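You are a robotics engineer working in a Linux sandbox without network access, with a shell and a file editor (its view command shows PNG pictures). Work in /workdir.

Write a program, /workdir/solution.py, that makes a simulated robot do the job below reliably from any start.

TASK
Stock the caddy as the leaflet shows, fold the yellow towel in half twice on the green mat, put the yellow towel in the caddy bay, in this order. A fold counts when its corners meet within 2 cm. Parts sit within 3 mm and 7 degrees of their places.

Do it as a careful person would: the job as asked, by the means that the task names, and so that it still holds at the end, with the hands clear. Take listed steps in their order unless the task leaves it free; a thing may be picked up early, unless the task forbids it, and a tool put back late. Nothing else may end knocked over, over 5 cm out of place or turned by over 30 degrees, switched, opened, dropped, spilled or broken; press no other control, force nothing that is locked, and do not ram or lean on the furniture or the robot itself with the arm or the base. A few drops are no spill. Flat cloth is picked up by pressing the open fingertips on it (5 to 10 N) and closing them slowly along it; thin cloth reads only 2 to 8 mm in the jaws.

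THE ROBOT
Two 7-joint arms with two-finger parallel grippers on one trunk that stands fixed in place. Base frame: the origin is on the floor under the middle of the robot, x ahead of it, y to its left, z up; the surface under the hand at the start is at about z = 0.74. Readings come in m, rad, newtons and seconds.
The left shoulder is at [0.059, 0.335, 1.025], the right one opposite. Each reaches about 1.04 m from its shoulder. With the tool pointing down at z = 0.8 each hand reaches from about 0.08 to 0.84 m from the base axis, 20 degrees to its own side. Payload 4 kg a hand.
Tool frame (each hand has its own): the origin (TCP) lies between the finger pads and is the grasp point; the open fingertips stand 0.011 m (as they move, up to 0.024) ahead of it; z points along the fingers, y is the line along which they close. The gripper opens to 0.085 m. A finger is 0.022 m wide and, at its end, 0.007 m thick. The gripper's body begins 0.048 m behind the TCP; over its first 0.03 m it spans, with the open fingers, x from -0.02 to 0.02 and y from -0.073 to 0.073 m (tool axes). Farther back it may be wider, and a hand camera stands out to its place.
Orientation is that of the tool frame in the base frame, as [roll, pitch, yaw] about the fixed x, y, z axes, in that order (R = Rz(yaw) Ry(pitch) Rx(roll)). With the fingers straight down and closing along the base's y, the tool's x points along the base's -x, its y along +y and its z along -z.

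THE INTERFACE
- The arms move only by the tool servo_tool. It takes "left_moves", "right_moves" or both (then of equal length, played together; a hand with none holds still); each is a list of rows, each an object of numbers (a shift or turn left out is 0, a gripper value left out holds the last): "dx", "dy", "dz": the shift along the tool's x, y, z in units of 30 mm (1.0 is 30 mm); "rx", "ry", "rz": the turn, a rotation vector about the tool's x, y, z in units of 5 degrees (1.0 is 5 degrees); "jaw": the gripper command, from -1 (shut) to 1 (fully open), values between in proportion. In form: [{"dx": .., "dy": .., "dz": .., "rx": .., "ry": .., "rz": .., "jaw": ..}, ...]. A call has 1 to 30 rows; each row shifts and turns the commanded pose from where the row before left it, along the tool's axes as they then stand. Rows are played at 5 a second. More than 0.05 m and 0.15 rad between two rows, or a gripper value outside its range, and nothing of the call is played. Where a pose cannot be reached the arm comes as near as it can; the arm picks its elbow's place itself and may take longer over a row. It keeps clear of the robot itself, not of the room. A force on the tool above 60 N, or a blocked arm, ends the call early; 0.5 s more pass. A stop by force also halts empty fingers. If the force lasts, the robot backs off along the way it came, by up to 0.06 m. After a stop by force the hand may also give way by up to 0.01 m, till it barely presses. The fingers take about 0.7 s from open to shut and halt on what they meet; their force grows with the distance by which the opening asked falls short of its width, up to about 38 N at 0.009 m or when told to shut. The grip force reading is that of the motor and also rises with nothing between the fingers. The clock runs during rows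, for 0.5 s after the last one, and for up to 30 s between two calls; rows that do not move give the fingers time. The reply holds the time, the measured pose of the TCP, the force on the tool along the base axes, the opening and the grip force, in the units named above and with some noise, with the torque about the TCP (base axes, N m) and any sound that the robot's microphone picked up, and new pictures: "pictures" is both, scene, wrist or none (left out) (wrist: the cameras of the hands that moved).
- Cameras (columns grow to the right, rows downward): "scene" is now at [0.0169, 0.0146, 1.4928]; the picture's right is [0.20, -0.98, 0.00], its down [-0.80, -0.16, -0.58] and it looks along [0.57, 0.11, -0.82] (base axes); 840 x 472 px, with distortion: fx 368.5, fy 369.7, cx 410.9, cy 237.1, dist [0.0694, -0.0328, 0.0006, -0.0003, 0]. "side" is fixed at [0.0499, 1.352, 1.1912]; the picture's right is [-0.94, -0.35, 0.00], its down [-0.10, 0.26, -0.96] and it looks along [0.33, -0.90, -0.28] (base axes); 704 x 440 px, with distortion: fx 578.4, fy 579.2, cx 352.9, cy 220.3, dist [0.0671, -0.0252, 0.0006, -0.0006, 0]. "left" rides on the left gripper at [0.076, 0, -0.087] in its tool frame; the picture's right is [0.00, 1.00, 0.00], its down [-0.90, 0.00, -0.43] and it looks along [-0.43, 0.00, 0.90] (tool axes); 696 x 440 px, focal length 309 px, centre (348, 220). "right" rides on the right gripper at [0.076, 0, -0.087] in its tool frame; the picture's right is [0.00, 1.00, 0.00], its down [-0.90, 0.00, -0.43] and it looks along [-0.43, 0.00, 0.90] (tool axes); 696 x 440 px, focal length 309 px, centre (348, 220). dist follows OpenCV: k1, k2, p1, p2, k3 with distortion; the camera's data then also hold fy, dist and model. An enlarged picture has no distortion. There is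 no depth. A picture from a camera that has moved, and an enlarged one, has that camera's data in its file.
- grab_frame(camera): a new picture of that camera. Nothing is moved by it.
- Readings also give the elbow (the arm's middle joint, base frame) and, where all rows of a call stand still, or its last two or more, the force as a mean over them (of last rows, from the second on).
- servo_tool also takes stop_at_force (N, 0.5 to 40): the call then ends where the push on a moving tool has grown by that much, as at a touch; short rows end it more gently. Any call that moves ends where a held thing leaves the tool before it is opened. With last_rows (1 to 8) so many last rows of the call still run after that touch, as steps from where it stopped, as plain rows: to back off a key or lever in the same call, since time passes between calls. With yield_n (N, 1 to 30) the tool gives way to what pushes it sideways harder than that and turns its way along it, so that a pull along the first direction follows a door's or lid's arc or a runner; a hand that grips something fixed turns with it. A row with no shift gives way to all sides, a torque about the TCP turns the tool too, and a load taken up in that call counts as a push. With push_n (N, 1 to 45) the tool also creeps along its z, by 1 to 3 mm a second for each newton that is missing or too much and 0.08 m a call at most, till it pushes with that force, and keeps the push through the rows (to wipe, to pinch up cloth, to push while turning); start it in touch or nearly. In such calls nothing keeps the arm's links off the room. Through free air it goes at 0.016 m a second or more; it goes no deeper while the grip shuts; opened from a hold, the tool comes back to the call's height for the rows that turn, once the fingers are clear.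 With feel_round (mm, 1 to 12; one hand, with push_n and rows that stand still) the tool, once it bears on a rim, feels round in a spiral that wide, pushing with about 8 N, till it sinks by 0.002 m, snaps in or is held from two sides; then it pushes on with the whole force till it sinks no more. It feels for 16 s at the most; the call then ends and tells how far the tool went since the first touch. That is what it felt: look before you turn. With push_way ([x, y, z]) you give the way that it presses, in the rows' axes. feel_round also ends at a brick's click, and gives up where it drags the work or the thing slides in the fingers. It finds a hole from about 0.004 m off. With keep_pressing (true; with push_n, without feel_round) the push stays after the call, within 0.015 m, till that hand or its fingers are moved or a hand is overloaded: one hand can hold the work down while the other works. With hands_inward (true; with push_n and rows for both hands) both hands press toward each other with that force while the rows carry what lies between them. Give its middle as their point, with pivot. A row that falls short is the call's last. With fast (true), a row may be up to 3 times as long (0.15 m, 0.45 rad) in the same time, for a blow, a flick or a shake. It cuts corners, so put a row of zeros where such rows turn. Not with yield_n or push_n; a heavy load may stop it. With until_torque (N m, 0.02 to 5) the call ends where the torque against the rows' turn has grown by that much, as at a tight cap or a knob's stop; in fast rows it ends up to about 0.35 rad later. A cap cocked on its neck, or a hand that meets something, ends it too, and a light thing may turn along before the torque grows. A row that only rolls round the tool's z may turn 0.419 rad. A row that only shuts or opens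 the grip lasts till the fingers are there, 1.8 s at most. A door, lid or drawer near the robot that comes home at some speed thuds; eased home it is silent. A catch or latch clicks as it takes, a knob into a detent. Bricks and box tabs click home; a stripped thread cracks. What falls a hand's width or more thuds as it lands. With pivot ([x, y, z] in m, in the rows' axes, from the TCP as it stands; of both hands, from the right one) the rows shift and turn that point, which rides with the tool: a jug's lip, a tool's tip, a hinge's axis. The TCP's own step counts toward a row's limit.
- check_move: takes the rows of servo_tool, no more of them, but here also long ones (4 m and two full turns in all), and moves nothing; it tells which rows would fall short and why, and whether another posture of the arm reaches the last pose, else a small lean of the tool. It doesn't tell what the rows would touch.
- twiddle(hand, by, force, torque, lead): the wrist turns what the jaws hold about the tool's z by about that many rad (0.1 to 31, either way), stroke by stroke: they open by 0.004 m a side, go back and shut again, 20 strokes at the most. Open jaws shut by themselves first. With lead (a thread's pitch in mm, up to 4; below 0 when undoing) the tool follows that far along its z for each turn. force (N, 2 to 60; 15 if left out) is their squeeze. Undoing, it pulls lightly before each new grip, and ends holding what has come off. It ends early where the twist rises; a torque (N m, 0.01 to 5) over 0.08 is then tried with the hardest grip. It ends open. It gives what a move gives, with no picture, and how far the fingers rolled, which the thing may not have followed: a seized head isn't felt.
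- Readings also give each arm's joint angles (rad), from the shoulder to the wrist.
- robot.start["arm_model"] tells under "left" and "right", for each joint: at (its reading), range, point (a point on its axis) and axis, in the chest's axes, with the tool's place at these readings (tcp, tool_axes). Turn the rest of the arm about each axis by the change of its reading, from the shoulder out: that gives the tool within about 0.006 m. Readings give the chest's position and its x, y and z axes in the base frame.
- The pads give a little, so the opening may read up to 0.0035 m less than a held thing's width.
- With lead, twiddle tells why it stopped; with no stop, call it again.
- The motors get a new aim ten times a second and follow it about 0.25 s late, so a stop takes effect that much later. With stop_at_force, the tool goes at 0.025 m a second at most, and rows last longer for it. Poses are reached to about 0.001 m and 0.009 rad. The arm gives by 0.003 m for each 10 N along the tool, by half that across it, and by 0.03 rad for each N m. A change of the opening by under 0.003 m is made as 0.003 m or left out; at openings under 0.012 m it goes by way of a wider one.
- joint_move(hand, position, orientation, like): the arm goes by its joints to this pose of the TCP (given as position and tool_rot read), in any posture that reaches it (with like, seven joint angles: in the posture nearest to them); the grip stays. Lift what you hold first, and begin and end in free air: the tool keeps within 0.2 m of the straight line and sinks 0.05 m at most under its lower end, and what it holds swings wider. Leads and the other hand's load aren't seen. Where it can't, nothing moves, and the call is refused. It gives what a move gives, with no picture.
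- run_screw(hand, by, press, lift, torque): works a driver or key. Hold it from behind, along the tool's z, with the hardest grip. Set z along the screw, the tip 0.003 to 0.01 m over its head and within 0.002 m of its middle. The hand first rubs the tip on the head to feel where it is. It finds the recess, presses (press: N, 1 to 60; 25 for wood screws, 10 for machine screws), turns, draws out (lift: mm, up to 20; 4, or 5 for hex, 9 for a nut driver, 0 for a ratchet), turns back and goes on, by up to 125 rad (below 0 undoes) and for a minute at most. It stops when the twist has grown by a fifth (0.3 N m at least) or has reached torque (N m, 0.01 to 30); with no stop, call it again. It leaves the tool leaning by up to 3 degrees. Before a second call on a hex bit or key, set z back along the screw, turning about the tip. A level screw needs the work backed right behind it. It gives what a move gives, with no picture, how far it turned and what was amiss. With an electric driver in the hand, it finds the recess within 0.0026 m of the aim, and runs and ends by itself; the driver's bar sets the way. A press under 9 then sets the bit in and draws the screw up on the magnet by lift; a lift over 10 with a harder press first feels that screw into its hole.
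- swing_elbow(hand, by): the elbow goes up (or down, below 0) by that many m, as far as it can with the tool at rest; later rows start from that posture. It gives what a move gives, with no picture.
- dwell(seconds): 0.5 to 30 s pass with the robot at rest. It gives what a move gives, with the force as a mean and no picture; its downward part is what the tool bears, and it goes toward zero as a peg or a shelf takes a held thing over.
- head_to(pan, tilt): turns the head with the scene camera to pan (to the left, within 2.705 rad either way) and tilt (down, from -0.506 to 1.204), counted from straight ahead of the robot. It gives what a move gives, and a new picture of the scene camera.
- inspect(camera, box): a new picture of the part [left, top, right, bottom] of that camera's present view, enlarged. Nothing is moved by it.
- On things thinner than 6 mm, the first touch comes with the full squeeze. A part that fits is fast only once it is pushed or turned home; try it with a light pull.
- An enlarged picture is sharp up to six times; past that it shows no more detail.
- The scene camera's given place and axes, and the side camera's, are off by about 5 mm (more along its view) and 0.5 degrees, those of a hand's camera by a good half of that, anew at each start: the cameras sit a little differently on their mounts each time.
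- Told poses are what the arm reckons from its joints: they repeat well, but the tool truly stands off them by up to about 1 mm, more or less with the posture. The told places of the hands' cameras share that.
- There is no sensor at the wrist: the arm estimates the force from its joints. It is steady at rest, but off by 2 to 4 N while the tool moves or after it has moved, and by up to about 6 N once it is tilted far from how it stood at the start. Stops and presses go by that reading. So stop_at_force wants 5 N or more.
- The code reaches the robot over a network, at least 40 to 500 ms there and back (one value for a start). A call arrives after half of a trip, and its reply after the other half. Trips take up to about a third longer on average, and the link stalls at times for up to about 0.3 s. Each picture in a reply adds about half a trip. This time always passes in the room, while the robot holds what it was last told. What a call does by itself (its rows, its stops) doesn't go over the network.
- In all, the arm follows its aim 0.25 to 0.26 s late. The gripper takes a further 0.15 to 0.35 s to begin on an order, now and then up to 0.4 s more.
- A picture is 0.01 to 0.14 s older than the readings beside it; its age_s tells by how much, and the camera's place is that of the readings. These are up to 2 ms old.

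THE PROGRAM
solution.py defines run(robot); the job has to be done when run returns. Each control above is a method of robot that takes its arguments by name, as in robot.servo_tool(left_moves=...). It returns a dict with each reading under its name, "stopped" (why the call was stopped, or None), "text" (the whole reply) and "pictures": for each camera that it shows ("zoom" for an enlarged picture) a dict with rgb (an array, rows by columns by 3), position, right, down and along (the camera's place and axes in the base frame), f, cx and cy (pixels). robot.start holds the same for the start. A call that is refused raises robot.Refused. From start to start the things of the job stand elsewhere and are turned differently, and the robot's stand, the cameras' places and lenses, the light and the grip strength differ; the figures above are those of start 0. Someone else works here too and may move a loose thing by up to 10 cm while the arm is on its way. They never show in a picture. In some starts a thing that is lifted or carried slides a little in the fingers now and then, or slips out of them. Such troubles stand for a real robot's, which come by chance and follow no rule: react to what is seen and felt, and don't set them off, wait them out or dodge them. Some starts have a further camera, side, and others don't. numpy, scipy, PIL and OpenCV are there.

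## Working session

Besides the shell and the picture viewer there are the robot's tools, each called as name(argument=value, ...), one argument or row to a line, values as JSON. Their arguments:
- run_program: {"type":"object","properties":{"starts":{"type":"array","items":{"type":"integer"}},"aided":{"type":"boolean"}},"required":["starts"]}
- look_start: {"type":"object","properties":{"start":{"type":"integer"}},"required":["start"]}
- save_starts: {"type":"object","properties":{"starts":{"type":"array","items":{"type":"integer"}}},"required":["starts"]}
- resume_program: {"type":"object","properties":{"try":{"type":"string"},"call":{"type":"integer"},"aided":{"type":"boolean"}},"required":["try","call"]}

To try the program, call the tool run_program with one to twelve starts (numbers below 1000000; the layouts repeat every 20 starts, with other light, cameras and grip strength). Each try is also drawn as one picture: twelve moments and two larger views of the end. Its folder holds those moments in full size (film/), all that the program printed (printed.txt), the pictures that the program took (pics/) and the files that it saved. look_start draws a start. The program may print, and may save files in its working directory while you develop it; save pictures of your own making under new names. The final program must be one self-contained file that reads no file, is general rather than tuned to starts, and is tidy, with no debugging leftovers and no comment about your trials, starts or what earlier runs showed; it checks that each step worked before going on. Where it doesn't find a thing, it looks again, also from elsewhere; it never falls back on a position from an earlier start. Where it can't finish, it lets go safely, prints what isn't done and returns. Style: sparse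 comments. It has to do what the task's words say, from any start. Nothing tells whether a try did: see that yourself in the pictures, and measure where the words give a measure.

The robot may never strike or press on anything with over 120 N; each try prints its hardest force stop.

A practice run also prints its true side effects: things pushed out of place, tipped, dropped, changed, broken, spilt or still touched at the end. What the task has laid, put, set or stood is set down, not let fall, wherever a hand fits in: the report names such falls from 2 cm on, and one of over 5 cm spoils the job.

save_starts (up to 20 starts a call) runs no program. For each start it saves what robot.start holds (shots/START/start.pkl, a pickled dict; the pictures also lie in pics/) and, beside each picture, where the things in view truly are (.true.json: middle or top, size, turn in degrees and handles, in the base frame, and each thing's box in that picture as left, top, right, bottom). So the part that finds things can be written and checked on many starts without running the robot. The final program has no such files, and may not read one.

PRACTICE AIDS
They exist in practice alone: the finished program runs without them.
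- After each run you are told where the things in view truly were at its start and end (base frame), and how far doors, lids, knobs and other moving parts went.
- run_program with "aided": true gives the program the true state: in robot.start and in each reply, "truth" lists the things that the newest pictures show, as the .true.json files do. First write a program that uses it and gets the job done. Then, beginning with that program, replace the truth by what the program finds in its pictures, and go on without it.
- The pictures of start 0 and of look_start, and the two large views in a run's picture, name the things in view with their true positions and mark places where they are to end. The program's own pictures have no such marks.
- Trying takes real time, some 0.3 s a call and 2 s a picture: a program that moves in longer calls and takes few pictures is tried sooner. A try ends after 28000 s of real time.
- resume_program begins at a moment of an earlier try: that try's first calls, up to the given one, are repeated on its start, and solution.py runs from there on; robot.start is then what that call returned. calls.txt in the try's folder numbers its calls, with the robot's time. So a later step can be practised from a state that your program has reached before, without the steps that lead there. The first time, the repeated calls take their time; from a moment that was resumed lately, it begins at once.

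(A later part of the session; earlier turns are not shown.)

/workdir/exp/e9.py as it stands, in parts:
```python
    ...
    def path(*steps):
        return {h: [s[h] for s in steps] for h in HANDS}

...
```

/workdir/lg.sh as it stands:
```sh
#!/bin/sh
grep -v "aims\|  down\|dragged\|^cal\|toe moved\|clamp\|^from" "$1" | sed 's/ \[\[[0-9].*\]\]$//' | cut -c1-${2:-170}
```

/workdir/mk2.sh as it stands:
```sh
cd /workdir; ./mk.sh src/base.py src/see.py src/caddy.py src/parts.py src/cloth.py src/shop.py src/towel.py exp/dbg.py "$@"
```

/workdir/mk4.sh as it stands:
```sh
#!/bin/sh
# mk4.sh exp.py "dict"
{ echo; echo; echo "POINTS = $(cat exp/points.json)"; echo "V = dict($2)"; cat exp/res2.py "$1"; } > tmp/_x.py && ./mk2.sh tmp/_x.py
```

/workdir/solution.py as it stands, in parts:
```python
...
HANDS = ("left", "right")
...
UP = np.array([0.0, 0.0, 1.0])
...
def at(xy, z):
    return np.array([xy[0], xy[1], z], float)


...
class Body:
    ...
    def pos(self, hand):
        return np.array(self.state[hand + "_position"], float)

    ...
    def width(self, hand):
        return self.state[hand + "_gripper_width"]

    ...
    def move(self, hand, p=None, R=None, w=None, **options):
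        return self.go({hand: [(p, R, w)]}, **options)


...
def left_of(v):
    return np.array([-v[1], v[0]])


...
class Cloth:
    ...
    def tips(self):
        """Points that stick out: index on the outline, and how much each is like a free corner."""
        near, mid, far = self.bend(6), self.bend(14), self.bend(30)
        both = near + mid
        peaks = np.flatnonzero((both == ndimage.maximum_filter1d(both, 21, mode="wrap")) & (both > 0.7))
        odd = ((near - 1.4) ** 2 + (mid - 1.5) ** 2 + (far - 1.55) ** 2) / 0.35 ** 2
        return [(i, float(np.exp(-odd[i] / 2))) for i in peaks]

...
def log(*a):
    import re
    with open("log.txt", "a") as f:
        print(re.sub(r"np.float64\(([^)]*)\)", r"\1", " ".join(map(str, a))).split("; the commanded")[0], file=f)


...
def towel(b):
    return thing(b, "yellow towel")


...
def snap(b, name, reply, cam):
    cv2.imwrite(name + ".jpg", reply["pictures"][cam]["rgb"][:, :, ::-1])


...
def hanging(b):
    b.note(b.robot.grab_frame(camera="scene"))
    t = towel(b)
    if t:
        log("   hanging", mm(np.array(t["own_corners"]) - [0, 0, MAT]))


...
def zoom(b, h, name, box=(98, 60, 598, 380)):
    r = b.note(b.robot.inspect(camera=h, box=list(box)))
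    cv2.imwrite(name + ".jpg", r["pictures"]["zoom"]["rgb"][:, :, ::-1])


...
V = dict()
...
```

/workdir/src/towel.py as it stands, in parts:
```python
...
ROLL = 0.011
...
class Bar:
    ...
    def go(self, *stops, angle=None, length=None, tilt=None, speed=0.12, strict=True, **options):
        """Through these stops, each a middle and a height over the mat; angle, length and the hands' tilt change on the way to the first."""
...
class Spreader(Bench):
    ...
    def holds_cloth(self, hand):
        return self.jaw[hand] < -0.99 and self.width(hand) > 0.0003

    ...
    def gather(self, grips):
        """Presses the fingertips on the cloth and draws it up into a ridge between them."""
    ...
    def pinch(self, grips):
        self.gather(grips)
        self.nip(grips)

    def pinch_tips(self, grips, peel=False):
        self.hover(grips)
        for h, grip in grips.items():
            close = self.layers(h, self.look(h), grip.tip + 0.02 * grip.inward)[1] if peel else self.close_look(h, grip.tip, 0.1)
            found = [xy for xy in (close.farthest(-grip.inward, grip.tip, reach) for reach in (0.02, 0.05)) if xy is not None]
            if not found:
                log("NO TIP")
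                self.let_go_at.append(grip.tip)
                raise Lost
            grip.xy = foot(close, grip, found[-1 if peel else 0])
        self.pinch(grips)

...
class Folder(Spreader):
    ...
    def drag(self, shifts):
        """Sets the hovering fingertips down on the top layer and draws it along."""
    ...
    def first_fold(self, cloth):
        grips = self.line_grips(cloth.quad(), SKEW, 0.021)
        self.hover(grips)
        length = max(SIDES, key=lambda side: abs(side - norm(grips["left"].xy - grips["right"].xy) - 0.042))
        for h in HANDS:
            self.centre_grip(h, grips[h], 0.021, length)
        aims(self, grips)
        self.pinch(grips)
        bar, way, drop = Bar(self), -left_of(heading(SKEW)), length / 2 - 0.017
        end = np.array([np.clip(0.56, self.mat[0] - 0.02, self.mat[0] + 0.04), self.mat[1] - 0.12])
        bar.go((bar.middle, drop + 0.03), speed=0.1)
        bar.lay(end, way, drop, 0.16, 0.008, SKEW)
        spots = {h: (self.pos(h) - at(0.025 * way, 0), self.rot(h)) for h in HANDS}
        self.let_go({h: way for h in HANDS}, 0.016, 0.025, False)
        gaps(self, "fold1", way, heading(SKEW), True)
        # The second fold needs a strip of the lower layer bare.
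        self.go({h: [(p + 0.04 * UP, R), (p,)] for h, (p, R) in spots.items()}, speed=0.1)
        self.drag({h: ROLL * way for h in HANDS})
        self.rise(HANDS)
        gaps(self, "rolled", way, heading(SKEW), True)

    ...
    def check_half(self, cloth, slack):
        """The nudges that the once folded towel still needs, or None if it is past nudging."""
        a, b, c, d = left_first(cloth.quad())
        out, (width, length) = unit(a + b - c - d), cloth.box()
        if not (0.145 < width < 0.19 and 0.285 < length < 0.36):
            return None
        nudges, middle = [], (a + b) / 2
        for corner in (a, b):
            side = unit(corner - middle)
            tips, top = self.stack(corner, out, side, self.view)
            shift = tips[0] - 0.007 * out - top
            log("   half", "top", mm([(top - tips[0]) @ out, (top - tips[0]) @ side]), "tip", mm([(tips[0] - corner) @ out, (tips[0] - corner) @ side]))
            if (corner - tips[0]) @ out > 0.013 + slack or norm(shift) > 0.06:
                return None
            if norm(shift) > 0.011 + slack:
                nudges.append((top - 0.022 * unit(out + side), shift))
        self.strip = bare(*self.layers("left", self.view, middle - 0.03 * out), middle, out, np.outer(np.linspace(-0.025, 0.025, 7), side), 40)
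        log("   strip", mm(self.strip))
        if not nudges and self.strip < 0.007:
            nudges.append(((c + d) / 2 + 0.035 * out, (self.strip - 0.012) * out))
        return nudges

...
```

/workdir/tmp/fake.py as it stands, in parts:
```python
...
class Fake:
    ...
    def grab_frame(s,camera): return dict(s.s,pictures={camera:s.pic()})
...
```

```bash
cd /workdir && for f in exp/q1.py exp/q2.py exp/q3.py exp/s1.py exp/s2.py exp/s3.py; do echo "#### $f"; cat $f; done; for r in 061 062 063 064 066 067 068; do echo "== $r"; ./lg.sh runs/${r}_*/log.txt 150 | tail -12; done
```

```text
#### exp/q1.py


def tr(b, tag, box=(248, 150, 448, 290)):
    b.n = getattr(b, "n", 0) + 1
    zoom(b, "left", "t%02d" % b.n, box)
    b.note(b.robot.grab_frame(camera="scene"))
    log(b.n, tag, mm(b.fingertips("left") - [0, 0, MAT]), (1000 * (C(b) - [0, 0, MAT])).round().astype(int).tolist())


def run(robot):
    b = resumed(robot)
    b.note(robot.grab_frame(camera="scene"))
    c = C(b)[0]
    out = unit(c[:2] - C(b)[:, :2].mean(0))
    yaw = np.pi / 2 + 0.0
    b.fly("left", *posture("left", c[:2] - 0.006 * out, 0.05, np.pi, b.posts()), 0.0)
    b.move("left", w=0.0)
    tr(b, "over")
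    for force, wait, inset in ((8, 0, 0.006), (35, 0, 0.006), (35, 25, 0.006), (35, 5, 0.016), (35, 5, 0.0)):
        xy = c[:2] - inset * out
        b.go({"left": [posture("left", xy - 0.008 * out, 0.022, np.pi, b.posts()), posture("left", xy, 0.005, np.pi, b.posts())]}, speed=0.04)
        b.play({"left": [{"jaw": -1}] * 8}, push_n=force, keep_pressing=True)
        if wait:
            b.note(robot.dwell(seconds=wait))
        tr(b, "press %s %s %s F %s" % (force, wait, inset, b.force("left")), (248, 230, 448, 370))
        b.go({"left": [posture("left", xy, 0.05, np.pi, b.posts())]}, speed=0.04)
        tr(b, "off")
    b.note(robot.dwell(seconds=30))
    tr(b, "later")
#### exp/q2.py


def regrip(b, cloth, far, diagonal):
    quad = sorted(cloth.quad(), key=lambda q: q[0])
    ends = sorted(quad[2:] if far else quad[:2], key=lambda q: -q[1])
    way = -X if far else X
    ways = []
    for h, q in zip(HANDS, ends):
        i = np.argmax(cloth.rim @ unit(q - cloth.centre))
        ways.append(tip_grips(cloth, i, cloth.inward(i) if diagonal else way, 0.3, False, h, b.posts()))
    grips, cost = best_pair(*ways)
    log("grips", cost, [(round(bearing(g.closing), 2), g.side) for g in grips.values()])
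    b.spread(grips, way, True)


def combed(b, cloth, tilts):
    quad = sorted(cloth.quad(), key=lambda q: wrap(bearing(q - cloth.centre)))
    for q, tilt in zip(quad, tilts):
        b.comb([(q, unit(q - cloth.centre))], tilt)
    b.rise(["left"])


def run(robot):
    b = resumed(robot)
    cloth = state(b, "start")
    combed(b, cloth, (0.3, 0.3, 0.3, 0.3))
    cloth = state(b, "combed")
    for n, (far, diagonal) in enumerate(((0, 1), (0, 1), (1, 1))):
        try:
            regrip(b, cloth, far, diagonal)
        except Lost:
            log("lost")
            b.recover()
        cloth = state(b, "laid %d %d" % (far, diagonal))
        corner_pics(b, "c%d0" % n, cloth)
        combed(b, cloth, (0.3, 0.3, 0.3, 0.3))
        cloth = state(b, "combed")
        corner_pics(b, "c%d1" % n, cloth)
        log(b.state["clock"])
#### exp/q3.py


def lane(b, cloth, k, out_k, along):
    """Corner k of the quad by bearing; stroke along x (0) or y (1), this far from the corner."""
    q = sorted(cloth.quad(), key=lambda q: wrap(bearing(q - cloth.centre)))
    a, n = q[k], q[[3, 2, 1, 0][k] if out_k == 0 else [1, 0, 3, 2][k]]
    side = unit(n - a)
    out = left_of(side) * np.sign(left_of(side) @ (a - cloth.centre))
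    xy = a + along * side - 0.06 * out
    xy = xy + out * cloth.reach(xy, out, np.outer(np.linspace(-0.004, 0.004, 3), side))
    g = min(Grip(xy + 0.026 * out, -out, 0.082).ways("left", b.posts()), key=lambda g: g.cost)
    b.iron({"left": g}, V["lift"], V["force"])


def run(robot):
    b = resumed(robot)
    cloth = state(b, "start")
    for n, l in enumerate(V["lanes"]):
        lane(b, cloth, *l)
        b.rise(["left"])
        cloth = state(b, "lane %s" % (l,))
        drawing("it%02d" % n, b.view, cloth)
    corner_pics(b, "c00", cloth)
#### exp/s1.py


def run(robot):
    b = resumed(robot)
    cloth = status(b, 0)
    state(b, "", cloth)
    b.first_fold(b.line_grips(cloth.quad(), SKEW, (0.021, 0.021)))
    cloth = status(b, 1)
    b.second_fold(b.line_grips(cloth.quad(), 0.0, (0.02, 0.011)), cloth.box()[1])
    cloth = status(b, 2)
    corner_zoom(b, cloth)
    b.carry(cloth)
    bay_picture(b)
#### exp/s2.py


def plough_fold(self, cloth):
    quad = cloth.quad()
    a, b, c, d = max((np.roll(quad, k, 0) for k in range(4)), key=lambda q: unit(q[0] + q[1] - q[2] - q[3])[1])
    along = unit(a + b - c - d)
    swing = wrap(-bearing(along))
    lanes = np.outer(np.linspace(-0.008, 0.008, 3), left_of(along))
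    ways = []
    for h, xy, out, w in zip(HANDS, ((a + b) / 2, (c + d) / 2), (along, -along), V.get("w", (0.037, 0.033))):
        xy = xy + V.get("shift", 0.0075) * left_of(along)
        ways.append(Grip(xy + out * (cloth.reach(xy, out, lanes) + 0.007), -out, w, 0.1).ways(h, self.posts(), swing))
    grips, _ = best_pair(*ways)
    log("   plough", [(round(g.yaw, 2), g.side) for g in grips.values()])
    self.hover(grips)
    for h, g in grips.items():
        close = self.close_look(h, g.xy, 0.08)
        toe = g.xy - g.closing * (close.reach(g.xy, -g.closing, lanes) + 0.007)
        log("   toe moved", mm((toe - g.xy) @ g.closing))
        if norm(toe - g.xy) < 0.012:
            g.xy = toe
    aims(self, grips)
    self.clamp(grips)
    bar, drop = Bar(self), cloth.box()[1] / 2 - 0.017
    end = np.array([placed(self.caddy, BAY)[0] - 0.004, self.mat[1] - 0.14])
    bar.go((bar.middle, drop + 0.03), speed=0.1)
    hanging(self)
    snap(self, "hang%02d" % self.round, self.robot.grab_frame(camera="scene"), "scene")
    bar.lay(end, -Y, drop, 0.1, 0.011, 0.0)
    gaps(self, "laid", -Y, X, True)
    self.let_go({"left": X, "right": -X}, 0.02, V.get("sweep", 0.02))
    gaps(self, "fold2", -Y, X, True)


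def run(robot):
    b = resumed(robot)
    cloth = status(b, 0)
    state(b, "", cloth)
    b.first_fold(b.line_grips(cloth.quad(), SKEW, (0.021, 0.021)))
    cloth = status(b, 1)
    plough_fold(b, cloth)
    cloth = status(b, 2)
    corner_zoom(b, cloth)
    corner_zoom(b, cloth, "cy02", (-1, 1))
#### exp/s3.py


def exposure(b, grip):
    c = np.array(towel(b)["own_corners"])[:, :2]
    q = np.c_[(c - grip.xy) @ grip.closing, (c - grip.xy) @ left_of(grip.closing)]
    return np.mean([np.ptp(q[q[:, 0] * s > 0, 1]) for s in (1, -1)])


def slip_out(self, way):
    """The upper finger lifts off the leaning ridge, and the lower one is drawn out from under it."""
    paths = {}
    for h in HANDS:
        p, R = self.pos(h), self.rot(h)
        upper = R[:, 1] * np.sign(R[2, 1])
        paths[h] = [(p + 0.004 * upper, None, 0.012), (p + 0.007 * upper, None, 0.018), (None,), (None,), (p + 0.007 * upper + at(0.02 * way, 0.002),), (p + at(0.035 * way, 0.05),)]
    self.go(paths, speed=0.06)
    self.rise(HANDS)


def fold2(self, grips, length):
    self.hover(grips)
    self.centre_grip("left", grips["left"], -0.005)
    zoom(self, "left", "zb%02d" % self.round)
    self.centre_grip("right", grips["right"], 0.011)
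    aims(self, grips)
    back = V.get("unroll", 1.0) * exposure(self, grips["left"])
    log("   back", mm(back))
    self.gather({"left": grips["left"]})
    p, inward = self.pos("left"), -left_of(grips["left"].closing)
    self.go({"left": [(p + 0.005 * UP,), (p + 0.03 * UP, None, 0.036), (p + at((0.022 + back) * inward, 0.03),)]}, speed=0.08)
    zoom(self, "left", "zg%02d" % self.round)
    self.move("left", p + at((0.022 + back) * inward, 0.006), speed=0.06)
    still = {"jaw": self.jaw["left"]}
    self.play({"left": [still] * 3 + [dict(still, **dict(zip(("dx", "dy", "dz"), self.rot("left").T @ at(-back * inward, 0) / 4 / 0.03)))] * 4}, push_n=4)
    log("   dragged", round(1000 * (self.fingertips("left")[2] - MAT), 1), self.force("left"))
    self.move("left", at(self.pos("left"), p[2] + 0.004))
    zoom(self, "left", "zh%02d" % self.round)
    gaps(self, "unrolled", inward, grips["left"].closing, True)
    grips["right"].xy = grips["right"].xy - back / 2 * inward
    self.gather({"right": grips["right"]})
    self.nip(grips, 0.0026)
    bar, drop = Bar(self), length / 2 - 0.017
    end = np.array([placed(self.caddy, BAY)[0] - 0.004, self.mat[1] - 0.14])
    bar.go((bar.middle, drop + 0.03), speed=0.1)
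    hanging(self)
    bar.go((end + (drop + 0.08) * Y, drop + 0.03), angle=0.0, speed=0.1)
    bar.lean = V.get("tilt", 0.8) * Y
    bar.lay(end, -Y, drop, 0.1, 0.014, 0.0)
    show(self, "laid")
    gaps(self, "laid", -Y, X, True)
    slip_out(self, -Y)
    gaps(self, "fold2", -Y, X, True)


def run(robot):
    b = resumed(robot)
    cloth = status(b, 0)
    state(b, "", cloth)
    b.first_fold(b.line_grips(cloth.quad(), SKEW, (0.021, 0.021)))
    cloth = status(b, 1)
    fold2(b, b.line_grips(cloth.quad(), 0.0, (0.02, 0.011)), cloth.box()[1])
    cloth = status(b, 2)
    corner_zoom(b, cloth)
== 061
1 over [627, 134, 50]
2 press 8 0 0.006 F [-3.6  3.6  8.6] [628, 134, 3]
3 off [627, 135, 45]
4 press 35 0 0.006 F [-11.9   6.8  35.3] [629, 134, 2]
5 off [628, 134, 28]
6 press 35 25 0.006 F [-13.1   6.7  34.6] [629, 134, 2]
7 off [627, 135, 28]
8 press 35 5 0.016 F [-14.6   8.2  34.5] [621, 141, 2]
9 off [621, 141, 28]
10 press 35 5 0.0 F [-14.6   7.1  35.6] [633, 130, 2]
11 off [632, 131, 26]
12 later [632, 131, 26]
== 062
  * start 1.04 [303, 329] stray 8 nr3 r8 z5 s7 | fr0 r17 z12 s11 | fl1 r7 z1 s8 | nl2 r7 z1 s4
grips 0.032271085442121504 [(-0.85, 0.0), (0.72, 0.0)]
   pinched [0.002, 0.0]
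lost
  * laid 0 1 1.04 [303, 330] stray 8 nr3 r17 z13 s12 | fr0 r18 z13 s11 | fl1 r7 z1 s8 | nl2 r8 z1 s6
== 063
193.3
grips 0.14334729075987984 [(-0.64, 0.0), (1.08, -0.1)]
   pinched [0.0024, 0.0]
lost
  * laid 0 1 0.91 [298, 319] stray 35 nr0 r13 z1 s16 | fr3 r13 z3 s3 | fl2 r47 z7 s5 | nl1 r27 z1 s18
  * combed 0.89 [295, 315] stray 33 nr0 r11 z1 s10 | fr3 r20 z3 s3 | fl2 r42 z6 s6 | nl1 r24 z1 s8
245.8
grips 0.22563440450646727 [(-2.56, 0.0), (2.39, -0.2)]
   pinched [0.0032, 0.0044]
  * laid 1 1 0.65 [234, 297] stray 12 nr3 r13 z-71 s12 | fr0 r23 z9 s19 | fl1 r24 z14 s17 | nl2 r37 z-93 s4
  * combed 0.60 [205, 302] stray 28 nr3 r26 z-102 s37 | fr0 r15 z11 s10 | fl1 r12 z15 s10 | nl2 r21 z-137 s5
310.5
== 064
  * start 0.94 [302, 325] stray 28 nr0 r6 z1 s6 | fr3 r20 z2 s1 | fl2 r33 z10 s10 | nl1 r8 z6 s7
   ironed [(1.4, 8.3, 0.0)]
      > 176.6 stopped in row 2 (left hand): the held thing left the tool
  * lane (1, 0, 0.018) 1.02 [302, 330] stray 14 nr0 r6 z1 s6 | fr3 r31 z18 s20 | fl2 r14 z13 s8 | nl1 r7 z6 s7
   ironed [(0.3, 8.4, 0.0)]
  * lane (2, 0, 0.018) 1.03 [301, 331] stray 13 nr0 r6 z1 s7 | fr3 r30 z18 s18 | fl2 r11 z10 s4 | nl1 r7 z4 s7
   ironed [(0.3, 9.0, 0.0)]
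  * lane (1, 0, 0.15) 1.03 [302, 331] stray 12 nr0 r6 z1 s7 | fr3 r28 z18 s17 | fl2 r7 z12 s3 | nl1 r7 z4 s7
   ironed [(0.2, 7.3, 0.0)]
  * lane (1, 0, 0.018) 1.03 [302, 330] stray 5 nr0 r7 z1 s6 | fr3 r3 z11 s2 | fl2 r7 z12 s3 | nl1 r8 z4 s7
   ironed [(0.7, 7.3, -0.05)]
  * lane (1, 1, 0.018) 1.04 [302, 331] stray 5 nr0 r6 z1 s6 | fr3 r0 z10 s1 | fl2 r8 z12 s5 | nl1 r7 z4 s7
== 066
   gaps rolled [((2, 1), [8, -18, 2]), ((3, 0), [27, -9, 1])]
=== 1 187.8 folds 1 area 0.55 box [178, 311] short [6, 16, 1, 3] stray 12 0.52
   centre left moved [0, -25] edge 306
   centre right moved [-2, 7] edge 298
   pinched [0.0029, 0.002]
   hanging
   gaps fold2 max 53 [(3, [0, 0, 1]), (2, [7, 7, 1]), (1, [34, 6, 4]), (0, [-9, -25, 5])]
=== 2 231.0 folds 2 area 0.30 box [172, 182] short [11, 18, 4, 4] stray 13 0.27
   pinched [0.0023, 0.0029]
   hanging
   gaps bay [((0, 3), [-12, 31, 0]), ((1, 2), [0, -31, 0])]
   gaps end [((0, 3), [12, 31, 0]), ((1, 2), [0, -31, 0])]
== 067
   gaps rolled [((0, 3), [8, 1, 4]), ((1, 2), [6, 5, 7])]
=== 1 204.1 folds 1 area 0.54 box [172, 307] short [8, 9, 1, 1] stray 6 0.51
   centre left moved [-1, -26] edge 301
   centre right moved [-3, 5] edge 299
   pinched [0.0053, 0.0021]
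   hanging
   gaps fold2 max 17 [(3, [0, 0, 1]), (0, [-3, 0, 3]), (1, [-6, 10, 8]), (2, [-5, 8, 15])]
=== 2 246.4 folds 2 area 0.29 box [161, 179] short [6, 15, 7, 3] stray 11 0.26
   pinched [0.0097, 0.0028]
   hanging
   gaps bay [((0, 3), [-2, 4, 17]), ((2, 1), [-128, -162, 5])]
   gaps end [((0, 3), [2, 4, 17]), ((2, 1), [128, -162, 5])]
== 068
   gaps rolled [((0, 3), [7, -1, 4]), ((1, 2), [11, 2, 7])]
=== 1 204.0 folds 1 area 0.54 box [173, 305] short [7, 9, 1, 2] stray 7 0.51
   centre left moved [-1, -26] edge 300
   centre right moved [-3, 3] edge 297
   pinched [0.0064, 0.0044]
   hanging
   gaps fold2 max 17 [(0, [0, 0, 4]), (3, [11, 1, 4]), (1, [-1, 1, 11]), (2, [0, -2, 17])]
=== 2 243.9 folds 2 area 0.28 box [161, 171] short [7, 5, 3, 4] stray 4 0.26
   pinched [0.0044, 0.0032]
   hanging
   gaps bay max 17 [(3, [0, 0, 7]), (0, [-9, -1, 8]), (1, [-9, -3, 15]), (2, [2, -1, 21])]
   gaps end max 17 [(3, [0, 0, 7]), (0, [-1, 9, 8]), (1, [-3, 9, 15]), (2, [-1, -2, 21])]
```

```bash
cd /workdir && cp towel_v073.py.bak src/towel.py && python3 - <<'E'
import re
s=open('src/towel.py').read()
s=s.replace('''        self.gather(grips)
        p, inward = self.pos("left"), at(-0.025 * left_of(grips["left"].closing), 0)
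        self.go({"left": [(p + 0.005 * UP,), (p + 0.03 * UP, None, 0.034), (p + inward + 0.03 * UP,)]}, speed=0.08)
        zoom(self, "left", "zg%02d" % self.round)
        self.move("left", p + inward + 0.004 * UP, speed=0.06)
        self.go({h: [(self.pos(h) + z / 1000 * UP, None, 0.0) for z in (1, 1.5, 2, 2.5, 3, 3.5, 4, 4)] for h in HANDS})
        log("   pinched", [self.width(h) for h in grips])
        if self.width("left") < 0.0028 or not self.holds_cloth("right"):
''','''        self.gather(grips)
        if V["mode"] == "two":
            p, inward = self.pos("left"), at(-0.02 * left_of(grips["left"].closing), 0)
            self.go({"left": [(p + 0.005 * UP,), (p + 0.03 * UP, None, 0.048), (p + inward + 0.03 * UP,)]}, speed=0.08)
            zoom(self, "left", "zg%02d" % self.round)
            self.move("left", p + inward + 0.002 * UP, speed=0.06)
            self.go({"left": [(p + inward + z / 1000 * UP, None, w) for z, w in ((2, 0.04), (2.5, 0.032), (3, 0.024), (3.5, 0.016), (4, 0.014))]})
        else:
            zoom(self, "left", "zg%02d" % self.round)
        self.go({h: [(self.pos(h) + z / 1000 * UP, None, 0.0) for z in (1, 1.5, 2, 2.5, 3, 3.5, 4, 4)] for h in HANDS})
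        log("   pinched", V["mode"], [self.width(h) for h in grips])
        zoom(self, "left", "zh%02d" % self.round)
        if self.width("left") < (0.0028 if V["mode"] == "two" else 0.0005) or not self.holds_cloth("right"):
''')
s=s.replace('np.clip(self.strip - 0.003, 0.005, 0.009) - 0.011)','np.clip(self.strip - 0.003, 0.006, 0.014) - 0.011)')
s=s.replace('self.drag({h: ROLL * way for h in HANDS})','self.drag({h: V["roll"] * way for h in HANDS})')
s=s.replace('shift = tips[0] - 0.007 * out - top','shift = tips[0] - 0.011 * out - top')
s=s.replace('''        if not nudges and self.strip < 0.007:
            nudges.append(((c + d) / 2 + 0.035 * out, (self.strip - 0.012) * out))''','''        if not nudges and self.strip < 0.009:
            nudges.append(((c + d) / 2 + 0.035 * out, (self.strip - 0.017) * out))''')
s=s.replace('''        hanging(self)
        bar.go((np.array([end[0]''','''        hanging(self)
        snap(self, "hang%02d" % self.round, self.robot.grab_frame(camera="scene"), "scene")
        bar.go((np.array([end[0]''')
open('src/towel.py','w').write(s)
E
./mk4.sh exp/s4.py 'mode="inner", roll=0.016' && tail -5 solution.py
```

```text
def run(robot):
    b = resumed(robot)
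    global LIMIT
    LIMIT = robot.start["clock"] + 10
    b.fold()
```

resume_program(
  try="065_start7",
  call=74,
  aided=true,
)

```text
start 7: the program ran to its end; ended at 342 s after 87 calls; force stops 0; side effects: none; picture: runs/075_start7/film.png
truly, at the start (base frame, m): mix oil bottle middle [0.442, -0.335, 0.789], turned -63.0 degrees; mix oil bottle middle [0.577, -0.186, 0.789], turned -117.0 degrees; fuel stabilizer bottle middle [0.526, -0.339, 0.796], turned -91.0 degrees; grease jar middle [0.51, -0.231, 0.769], turned -170.0 degrees; plug socket middle [0.308, -0.17, 0.771], turned 0.0 degrees; long spark plug middle [0.36, -0.182, 0.787], turned 0.0 degrees; long spark plug middle [0.36, -0.23, 0.787], turned 0.0 degrees; tire gauge middle [0.36, -0.278, 0.808], turned 0.0 degrees; yellow towel middle [0.529, 0.277, 0.76], its own corners [[0.533, 0.291, 0.743], [0.453, 0.226, 0.746], [0.455, 0.21, 0.757], [0.662, 0.313, 0.744]], 28% lying open; green mat top [0.5, 0.335, 0.742], turned -90.0 degrees; caddy bay top [0.419, -0.01, 0.744], turned -90.0 degrees; tractor caddy middle [0.475, -0.01, 0.757], turned -90.0 degrees; leaflet middle [0.828, -0.079, 0.873], turned -98.0 degrees
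truly, at the end (base frame, m): mix oil bottle middle [0.442, -0.335, 0.789], turned -63.0 degrees; mix oil bottle middle [0.577, -0.186, 0.789], turned -117.0 degrees; fuel stabilizer bottle middle [0.526, -0.339, 0.796], turned -91.0 degrees; grease jar middle [0.51, -0.231, 0.769], turned -170.0 degrees; plug socket middle [0.308, -0.17, 0.771], turned 0.0 degrees; long spark plug middle [0.36, -0.182, 0.787], turned 0.0 degrees; long spark plug middle [0.36, -0.23, 0.787], turned 0.0 degrees; tire gauge middle [0.36, -0.278, 0.808], turned 0.0 degrees; yellow towel middle [0.564, 0.286, 0.748], its own corners [[0.4, 0.297, 0.743], [0.572, 0.164, 0.746], [0.661, 0.401, 0.76], [0.426, 0.37, 0.748]], 52% lying open; green mat top [0.5, 0.335, 0.742], turned -90.0 degrees; caddy bay top [0.419, -0.01, 0.744], turned -90.0 degrees; tractor caddy middle [0.475, -0.01, 0.757], turned -90.0 degrees; leaflet middle [0.828, -0.079, 0.873], turned -98.0 degrees
```

```bash
cd /workdir; ./lg.sh runs/075_start7/log.txt 200; ls runs/075_start7
```

```text
=== 0 161.2 folds 0 area 1.01 box [296, 338] short [1, 5, 2, 8] stray 11 0.96
  *  1.01 [296, 338] stray 11 nr2 r11 z13 s2 | fr1 r10 z1 s8 | fl0 r6 z1 s1 | nl3 r2 z3 s5
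   centre left moved [-2, 0] edge 324
   centre right moved [-12, 1] edge 331
   pinched [0.0028, 0.0023]
   gaps fold1 [((0, 3), [0, -1, 4]), ((1, 2), [-3, 3, 8])]
   gaps rolled [((0, 3), [13, 0, 4]), ((1, 2), [13, 3, 7])]
=== 1 202.1 folds 1 area 0.54 box [175, 305] short [8, 9, 2, 2] stray 7 0.51
   gaps now [((0, 3), [-13, 3, 4]), ((1, 2), [-12, 6, 7])]
   half top [-14, -1] tip [-5, -8]
   half top [-13, -2] tip [-9, -2]
   strip 16
   centre left moved [-2, -20] edge 300
   centre right moved [-3, 4] edge 295
   pinched inner [0.0021, 0.0]
=== 2 239.4 folds 1 area 0.51 box [171, 290] short [8, 5, 4, 1] stray 7 0.48
   gaps now [((0, 3), [-14, 8, 4]), ((1, 2), [-17, 2, 9])]
   half top [-15, 1] tip [0, -12]
   half top [-18, 5] tip [-1, -7]
   strip 15
   centre left moved [-2, -20] edge 281
   centre right moved [-3, 6] edge 283
   pinched inner [0.0021, 0.0023]
   hanging
   gaps fold2 max 17 [(3, [0, 0, 4]), (0, [-5, 2, 6]), (1, [-1, 4, 12]), (2, [-2, -9, 18])]
=== 3 284.3 folds 2 area 0.28 box [158, 173] short [3, 6, 2, 8] stray 5 0.25
   gaps now max 17 [(3, [0, 0, 4]), (0, [5, 2, 6]), (1, [1, 4, 12]), (2, [2, -9, 18])]
   square [158, 173] depth 9
   square top [-1, -11] tips 13 all 21 tip [-2, -4]
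   nudge [9, 0]
=== 4 298.1 folds 2 area 0.28 box [158, 174] short [4, 6, 2, 8] stray 5 0.25
   gaps now max 15 [(3, [0, 0, 3]), (0, [5, 2, 5]), (1, [1, 4, 11]), (2, [0, 0, 18])]
   square [158, 174] depth 9
   square top [-2, -5] tips 15 all 15 tip [-5, -2]
   pinched [0.0023, 0.0021]
      > 323.3 stopped in row 1 (left hand): the force on the tool changed by as much as was asked
   taut 112
=== 5 341.9 folds 0 area 0.57 box [230, 302] short [4, 2, 30, 59] stray 39 0.52
calls.txt
film
film.png
hang02.jpg
it00.jpg
it01.jpg
it02.jpg
it03.jpg
it04.jpg
it05.jpg
log.txt
ly01_01.jpg
ly01_02.jpg
ly01_03.jpg
ly02_04.jpg
ly02_05.jpg
ly02_06.jpg
ly03_07.jpg
ly04_08.jpg
ly04_09.jpg
ly04_10.jpg
pics
printed.txt
solution.py
zg01.jpg
zg02.jpg
zh01.jpg
zh02.jpg
```

```bash
cd /workdir/runs/075_start7 && python3 ../../tmp/mo.py 4 420 zg01.jpg zh01.jpg it02.jpg zg02.jpg zh02.jpg hang02.jpg it03.jpg ly03_07.jpg ly04_08.jpg it04.jpg pics/$(ls pics | grep zoom | grep png | tail -3 | head -1) 2>&1; ls pics | tail -30; cat ../../tmp/mo.py
```

```text
146_right.json
146_right.png
150_zoom.json
150_zoom.png
152_zoom.json
152_zoom.png
154_scene.json
154_scene.png
155_scene.json
155_scene.png
162_scene.json
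162_scene.png
164_left.json
164_left.png
165_zoom.json
165_zoom.png
173_left.json
173_left.png
174_zoom.json
174_zoom.png
176_left.json
176_left.png
177_zoom.json
177_zoom.png
178_right.json
178_right.png
179_zoom.json
179_zoom.png
195_left.json
195_left.png
import sys,cv2,numpy as np
cols=int(sys.argv[1]); w=int(sys.argv[2]); ims=[cv2.imread(f) for f in sys.argv[3:]]
ims=[cv2.resize(i,(w,int(w*i.shape[0]/i.shape[1])),interpolation=cv2.INTER_AREA) for i in ims if i is not None]
h=max(i.shape[0] for i in ims)
ims=[np.pad(i,((0,h-i.shape[0]),(0,0),(0,0))) for i in ims]
while len(ims)%cols: ims.append(np.zeros_like(ims[0]))
cv2.imwrite('/workdir/tmp/m.png',np.vstack([np.hstack(ims[k:k+cols]) for k in range(0,len(ims),cols)]))
```

View /workdir/tmp/m.png

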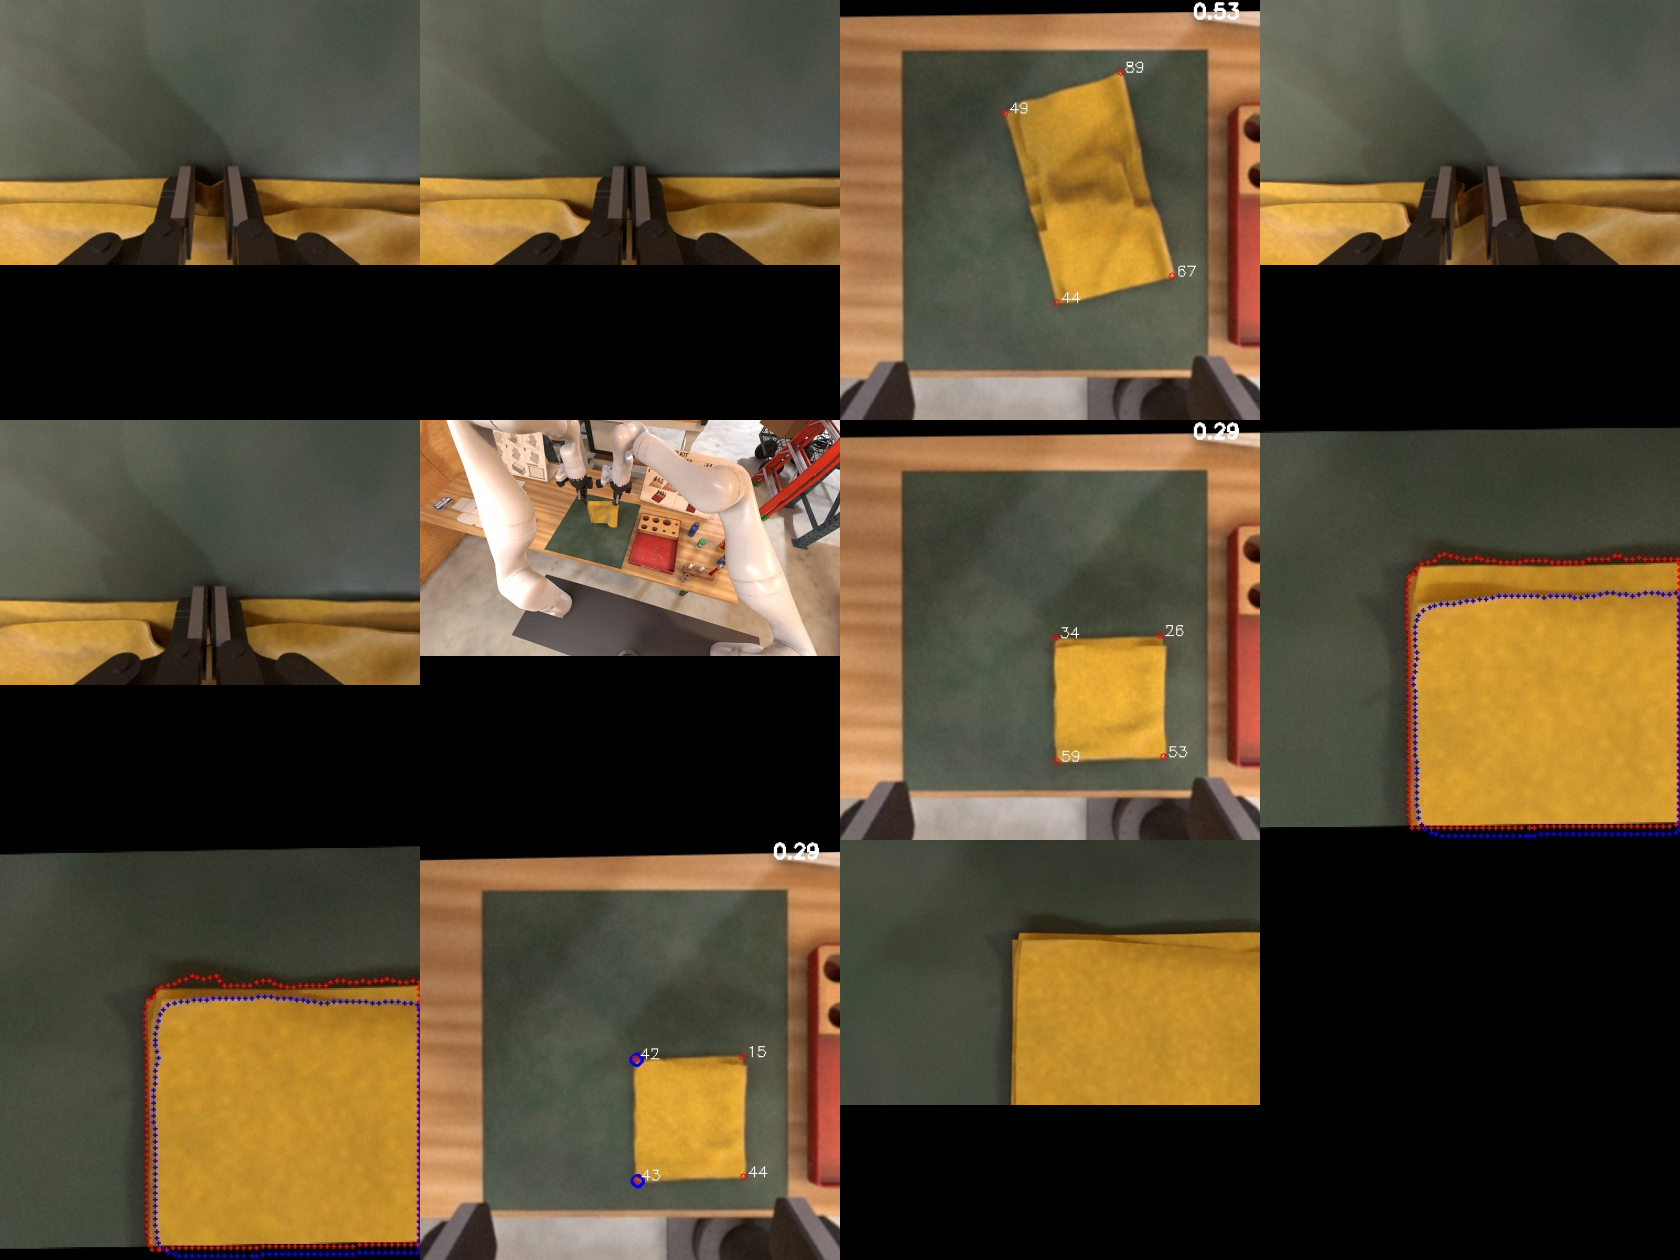

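```bash
cd /workdir && grep -E "down|pinched|dragged|aims" runs/075_start7/log.txt | cut -c1-220; echo; for r in runs/069_*; do grep -E -A1 "^   down" $r/log.txt | grep -B1 -E "pinched.*(0\.0,|0\.0\])" ; done | cut -c1-150 | head -60
```

```text
   aims {'left': [(159, 12), (152, -277), (-167, -256), (-160, 30)], 'right': [(169, 261), (161, -28), (-158, -7), (-151, 279)]} [(-1.44, 0.0), (-1.44, 0.0)]
   down [2.0, 2.3] [5.5, 4.1] [0.0, 0.0]
   pinched [0.0028, 0.0023]
   dragged [(3.2, 4.4), (3.2, 2.9)]
   aims {'left': [(147, -5), (-150, -7), (-148, -20), (147, -18)], 'right': [(147, 149), (-150, 146), (-148, 133), (147, 135)]} [(-1.31, 0.0), (-1.31, -0.2)]
   down [2.2, 3.1] [5.6, 5.1] [0.0, -0.2]
   pinched inner [0.0021, 0.0]
   aims {'left': [(132, 1), (-136, 0), (-139, -17), (136, -14)], 'right': [(133, 151), (-135, 149), (-138, 132), (137, 135)]} [(-1.31, 0.0), (-1.31, -0.3)]
   down [2.0, 4.4] [4.5, 6.8] [0.0, -0.3]
   pinched inner [0.0021, 0.0023]
   dragged [(5.6, 2.4)]
   down [4.9, 9.6] [6.3, 5.5] [0.0, -0.6]
   pinched [0.0023, 0.0021]

   down [1.6, 3.9] [3.9, 3.1] [0.0, -0.3]
   pinched [0.0029, 0.0]
   down [2.7, 0.7] [5.1, 2.9] [0.0, 0.0]
   pinched [0.0, 0.0023]
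--
   down [2.1, 2.3] [2.6, 2.5] [0.0, 0.0]
   pinched [0.0023, 0.0]
--
   down [4.8, 10.7] [6.1, 3.9] [0.05, -0.8]
   pinched [0.0076, 0.0]
   down [2.7, 2.4] [5.9, 2.3] [0.0, 0.0]
   pinched [0.0024, 0.0]
--
   down [9.6, 6.5] [0.9, 4.7] [0.6, -0.6]
   pinched [0.0, 0.004]
   down [1.4, 2.0] [4.8, 6.7] [0.0, 0.0]
   pinched [0.0029, 0.0]
--
   down [1.7, 1.6] [6.4, 3.0] [0.0, 0.0]
   pinched [0.0084, 0.0]
--
   down [1.5, 2.9] [4.5, 0.2] [0.0, 0.0]
   pinched [0.0029, 0.0]
   down [1.4, 2.9] [4.8, 4.2] [0.0, -0.2]
   pinched [0.0024, 0.0]
   down [2.4, 1.5] [7.0, 5.0] [0.0, 0.0]
   pinched [0.0, 0.0028]
--
   down [1.5, 2.1] [5.1, 1.6] [0.0, 0.0]
   pinched [0.0023, 0.0]
   down [3.4, 0.8] [1.1, 4.2] [0.0, 0.0]
   pinched [0.0, 0.0027]
--
   down [2.2, 1.4] [5.6, 4.8] [0.0, -0.05]
   pinched [0.0, 0.0027]
--
   down [0.7, 4.0] [1.9, 3.6] [0.0, -0.3]
   pinched [0.0, 0.0]
--
   down [0.6, 3.9] [1.9, 4.1] [0.0, -0.3]
   pinched [0.0024, 0.0]
--
   down [0.3, 5.3] [2.8, 3.3] [0.0, -0.45]
   pinched [0.0, 0.0033]
--
   down [3.1, 3.9] [1.2, 3.4] [0.0, -0.3]
   pinched [0.0, 0.0024]
--
   down [4.8, 1.1] [0.2, 5.7] [0.0, 0.0]
   pinched [0.0021, 0.0]
--
   down [2.4, 3.8] [4.4, 3.4] [0.0, -0.3]
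   pinched [0.0, 0.0024]
--
   down [5.1, 0.9] [1.2, 4.4] [0.0, 0.0]
   pinched [0.0, 0.0021]
--
   down [2.6, 3.7] [2.4, 4.1] [0.0, -0.3]
   pinched [0.0, 0.0021]
--
```

```bash
cd /workdir && cat > tmp/shadow.py <<'E'
import sys,glob,json,re
sys.path.insert(0,'/workdir')
from solution import *
def load(f):
    j=json.load(open(f[:-4]+'.json')); j['rgb']=cv2.imread(f)[:,:,::-1]
    return j
f='runs/075_start7/pics/174_zoom.png'
j=load(f); print({k:v for k,v in j.items() if k!='rgb'}, j['rgb'].shape)
im=j['rgb'].astype(float)
col=im.shape[1]*60//100
for r in range(int(im.shape[0]*.22),int(im.shape[0]*.45),6): print(r, im[r,col-5:col+5].mean(0).round())
E
python3 tmp/shadow.py
```

```text
{'position': [0.414, 0.3411, 1.2692], 'right': [0.0176, -0.9998, 0.0029], 'down': [-0.9994, -0.0176, 0.0293], 'along': [-0.0292, -0.0034, -0.9996], 'f': 1853.7, 'cx': 270.0, 'cy': 469.0, 'age_s': 0.103} (440, 696, 3)
96 [52. 58. 44.]
102 [55. 61. 47.]
108 [57. 61. 47.]
114 [59. 62. 48.]
120 [60. 64. 48.]
126 [57. 61. 48.]
132 [55. 56. 43.]
138 [48. 46. 33.]
144 [42. 37. 23.]
150 [40. 35. 22.]
156 [80. 50. 17.]
162 [133.  80.  12.]
168 [186. 134.  39.]
174 [188. 134.  38.]
180 [189. 136.  37.]
186 [188. 134.  36.]
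192 [185. 133.  38.]
```

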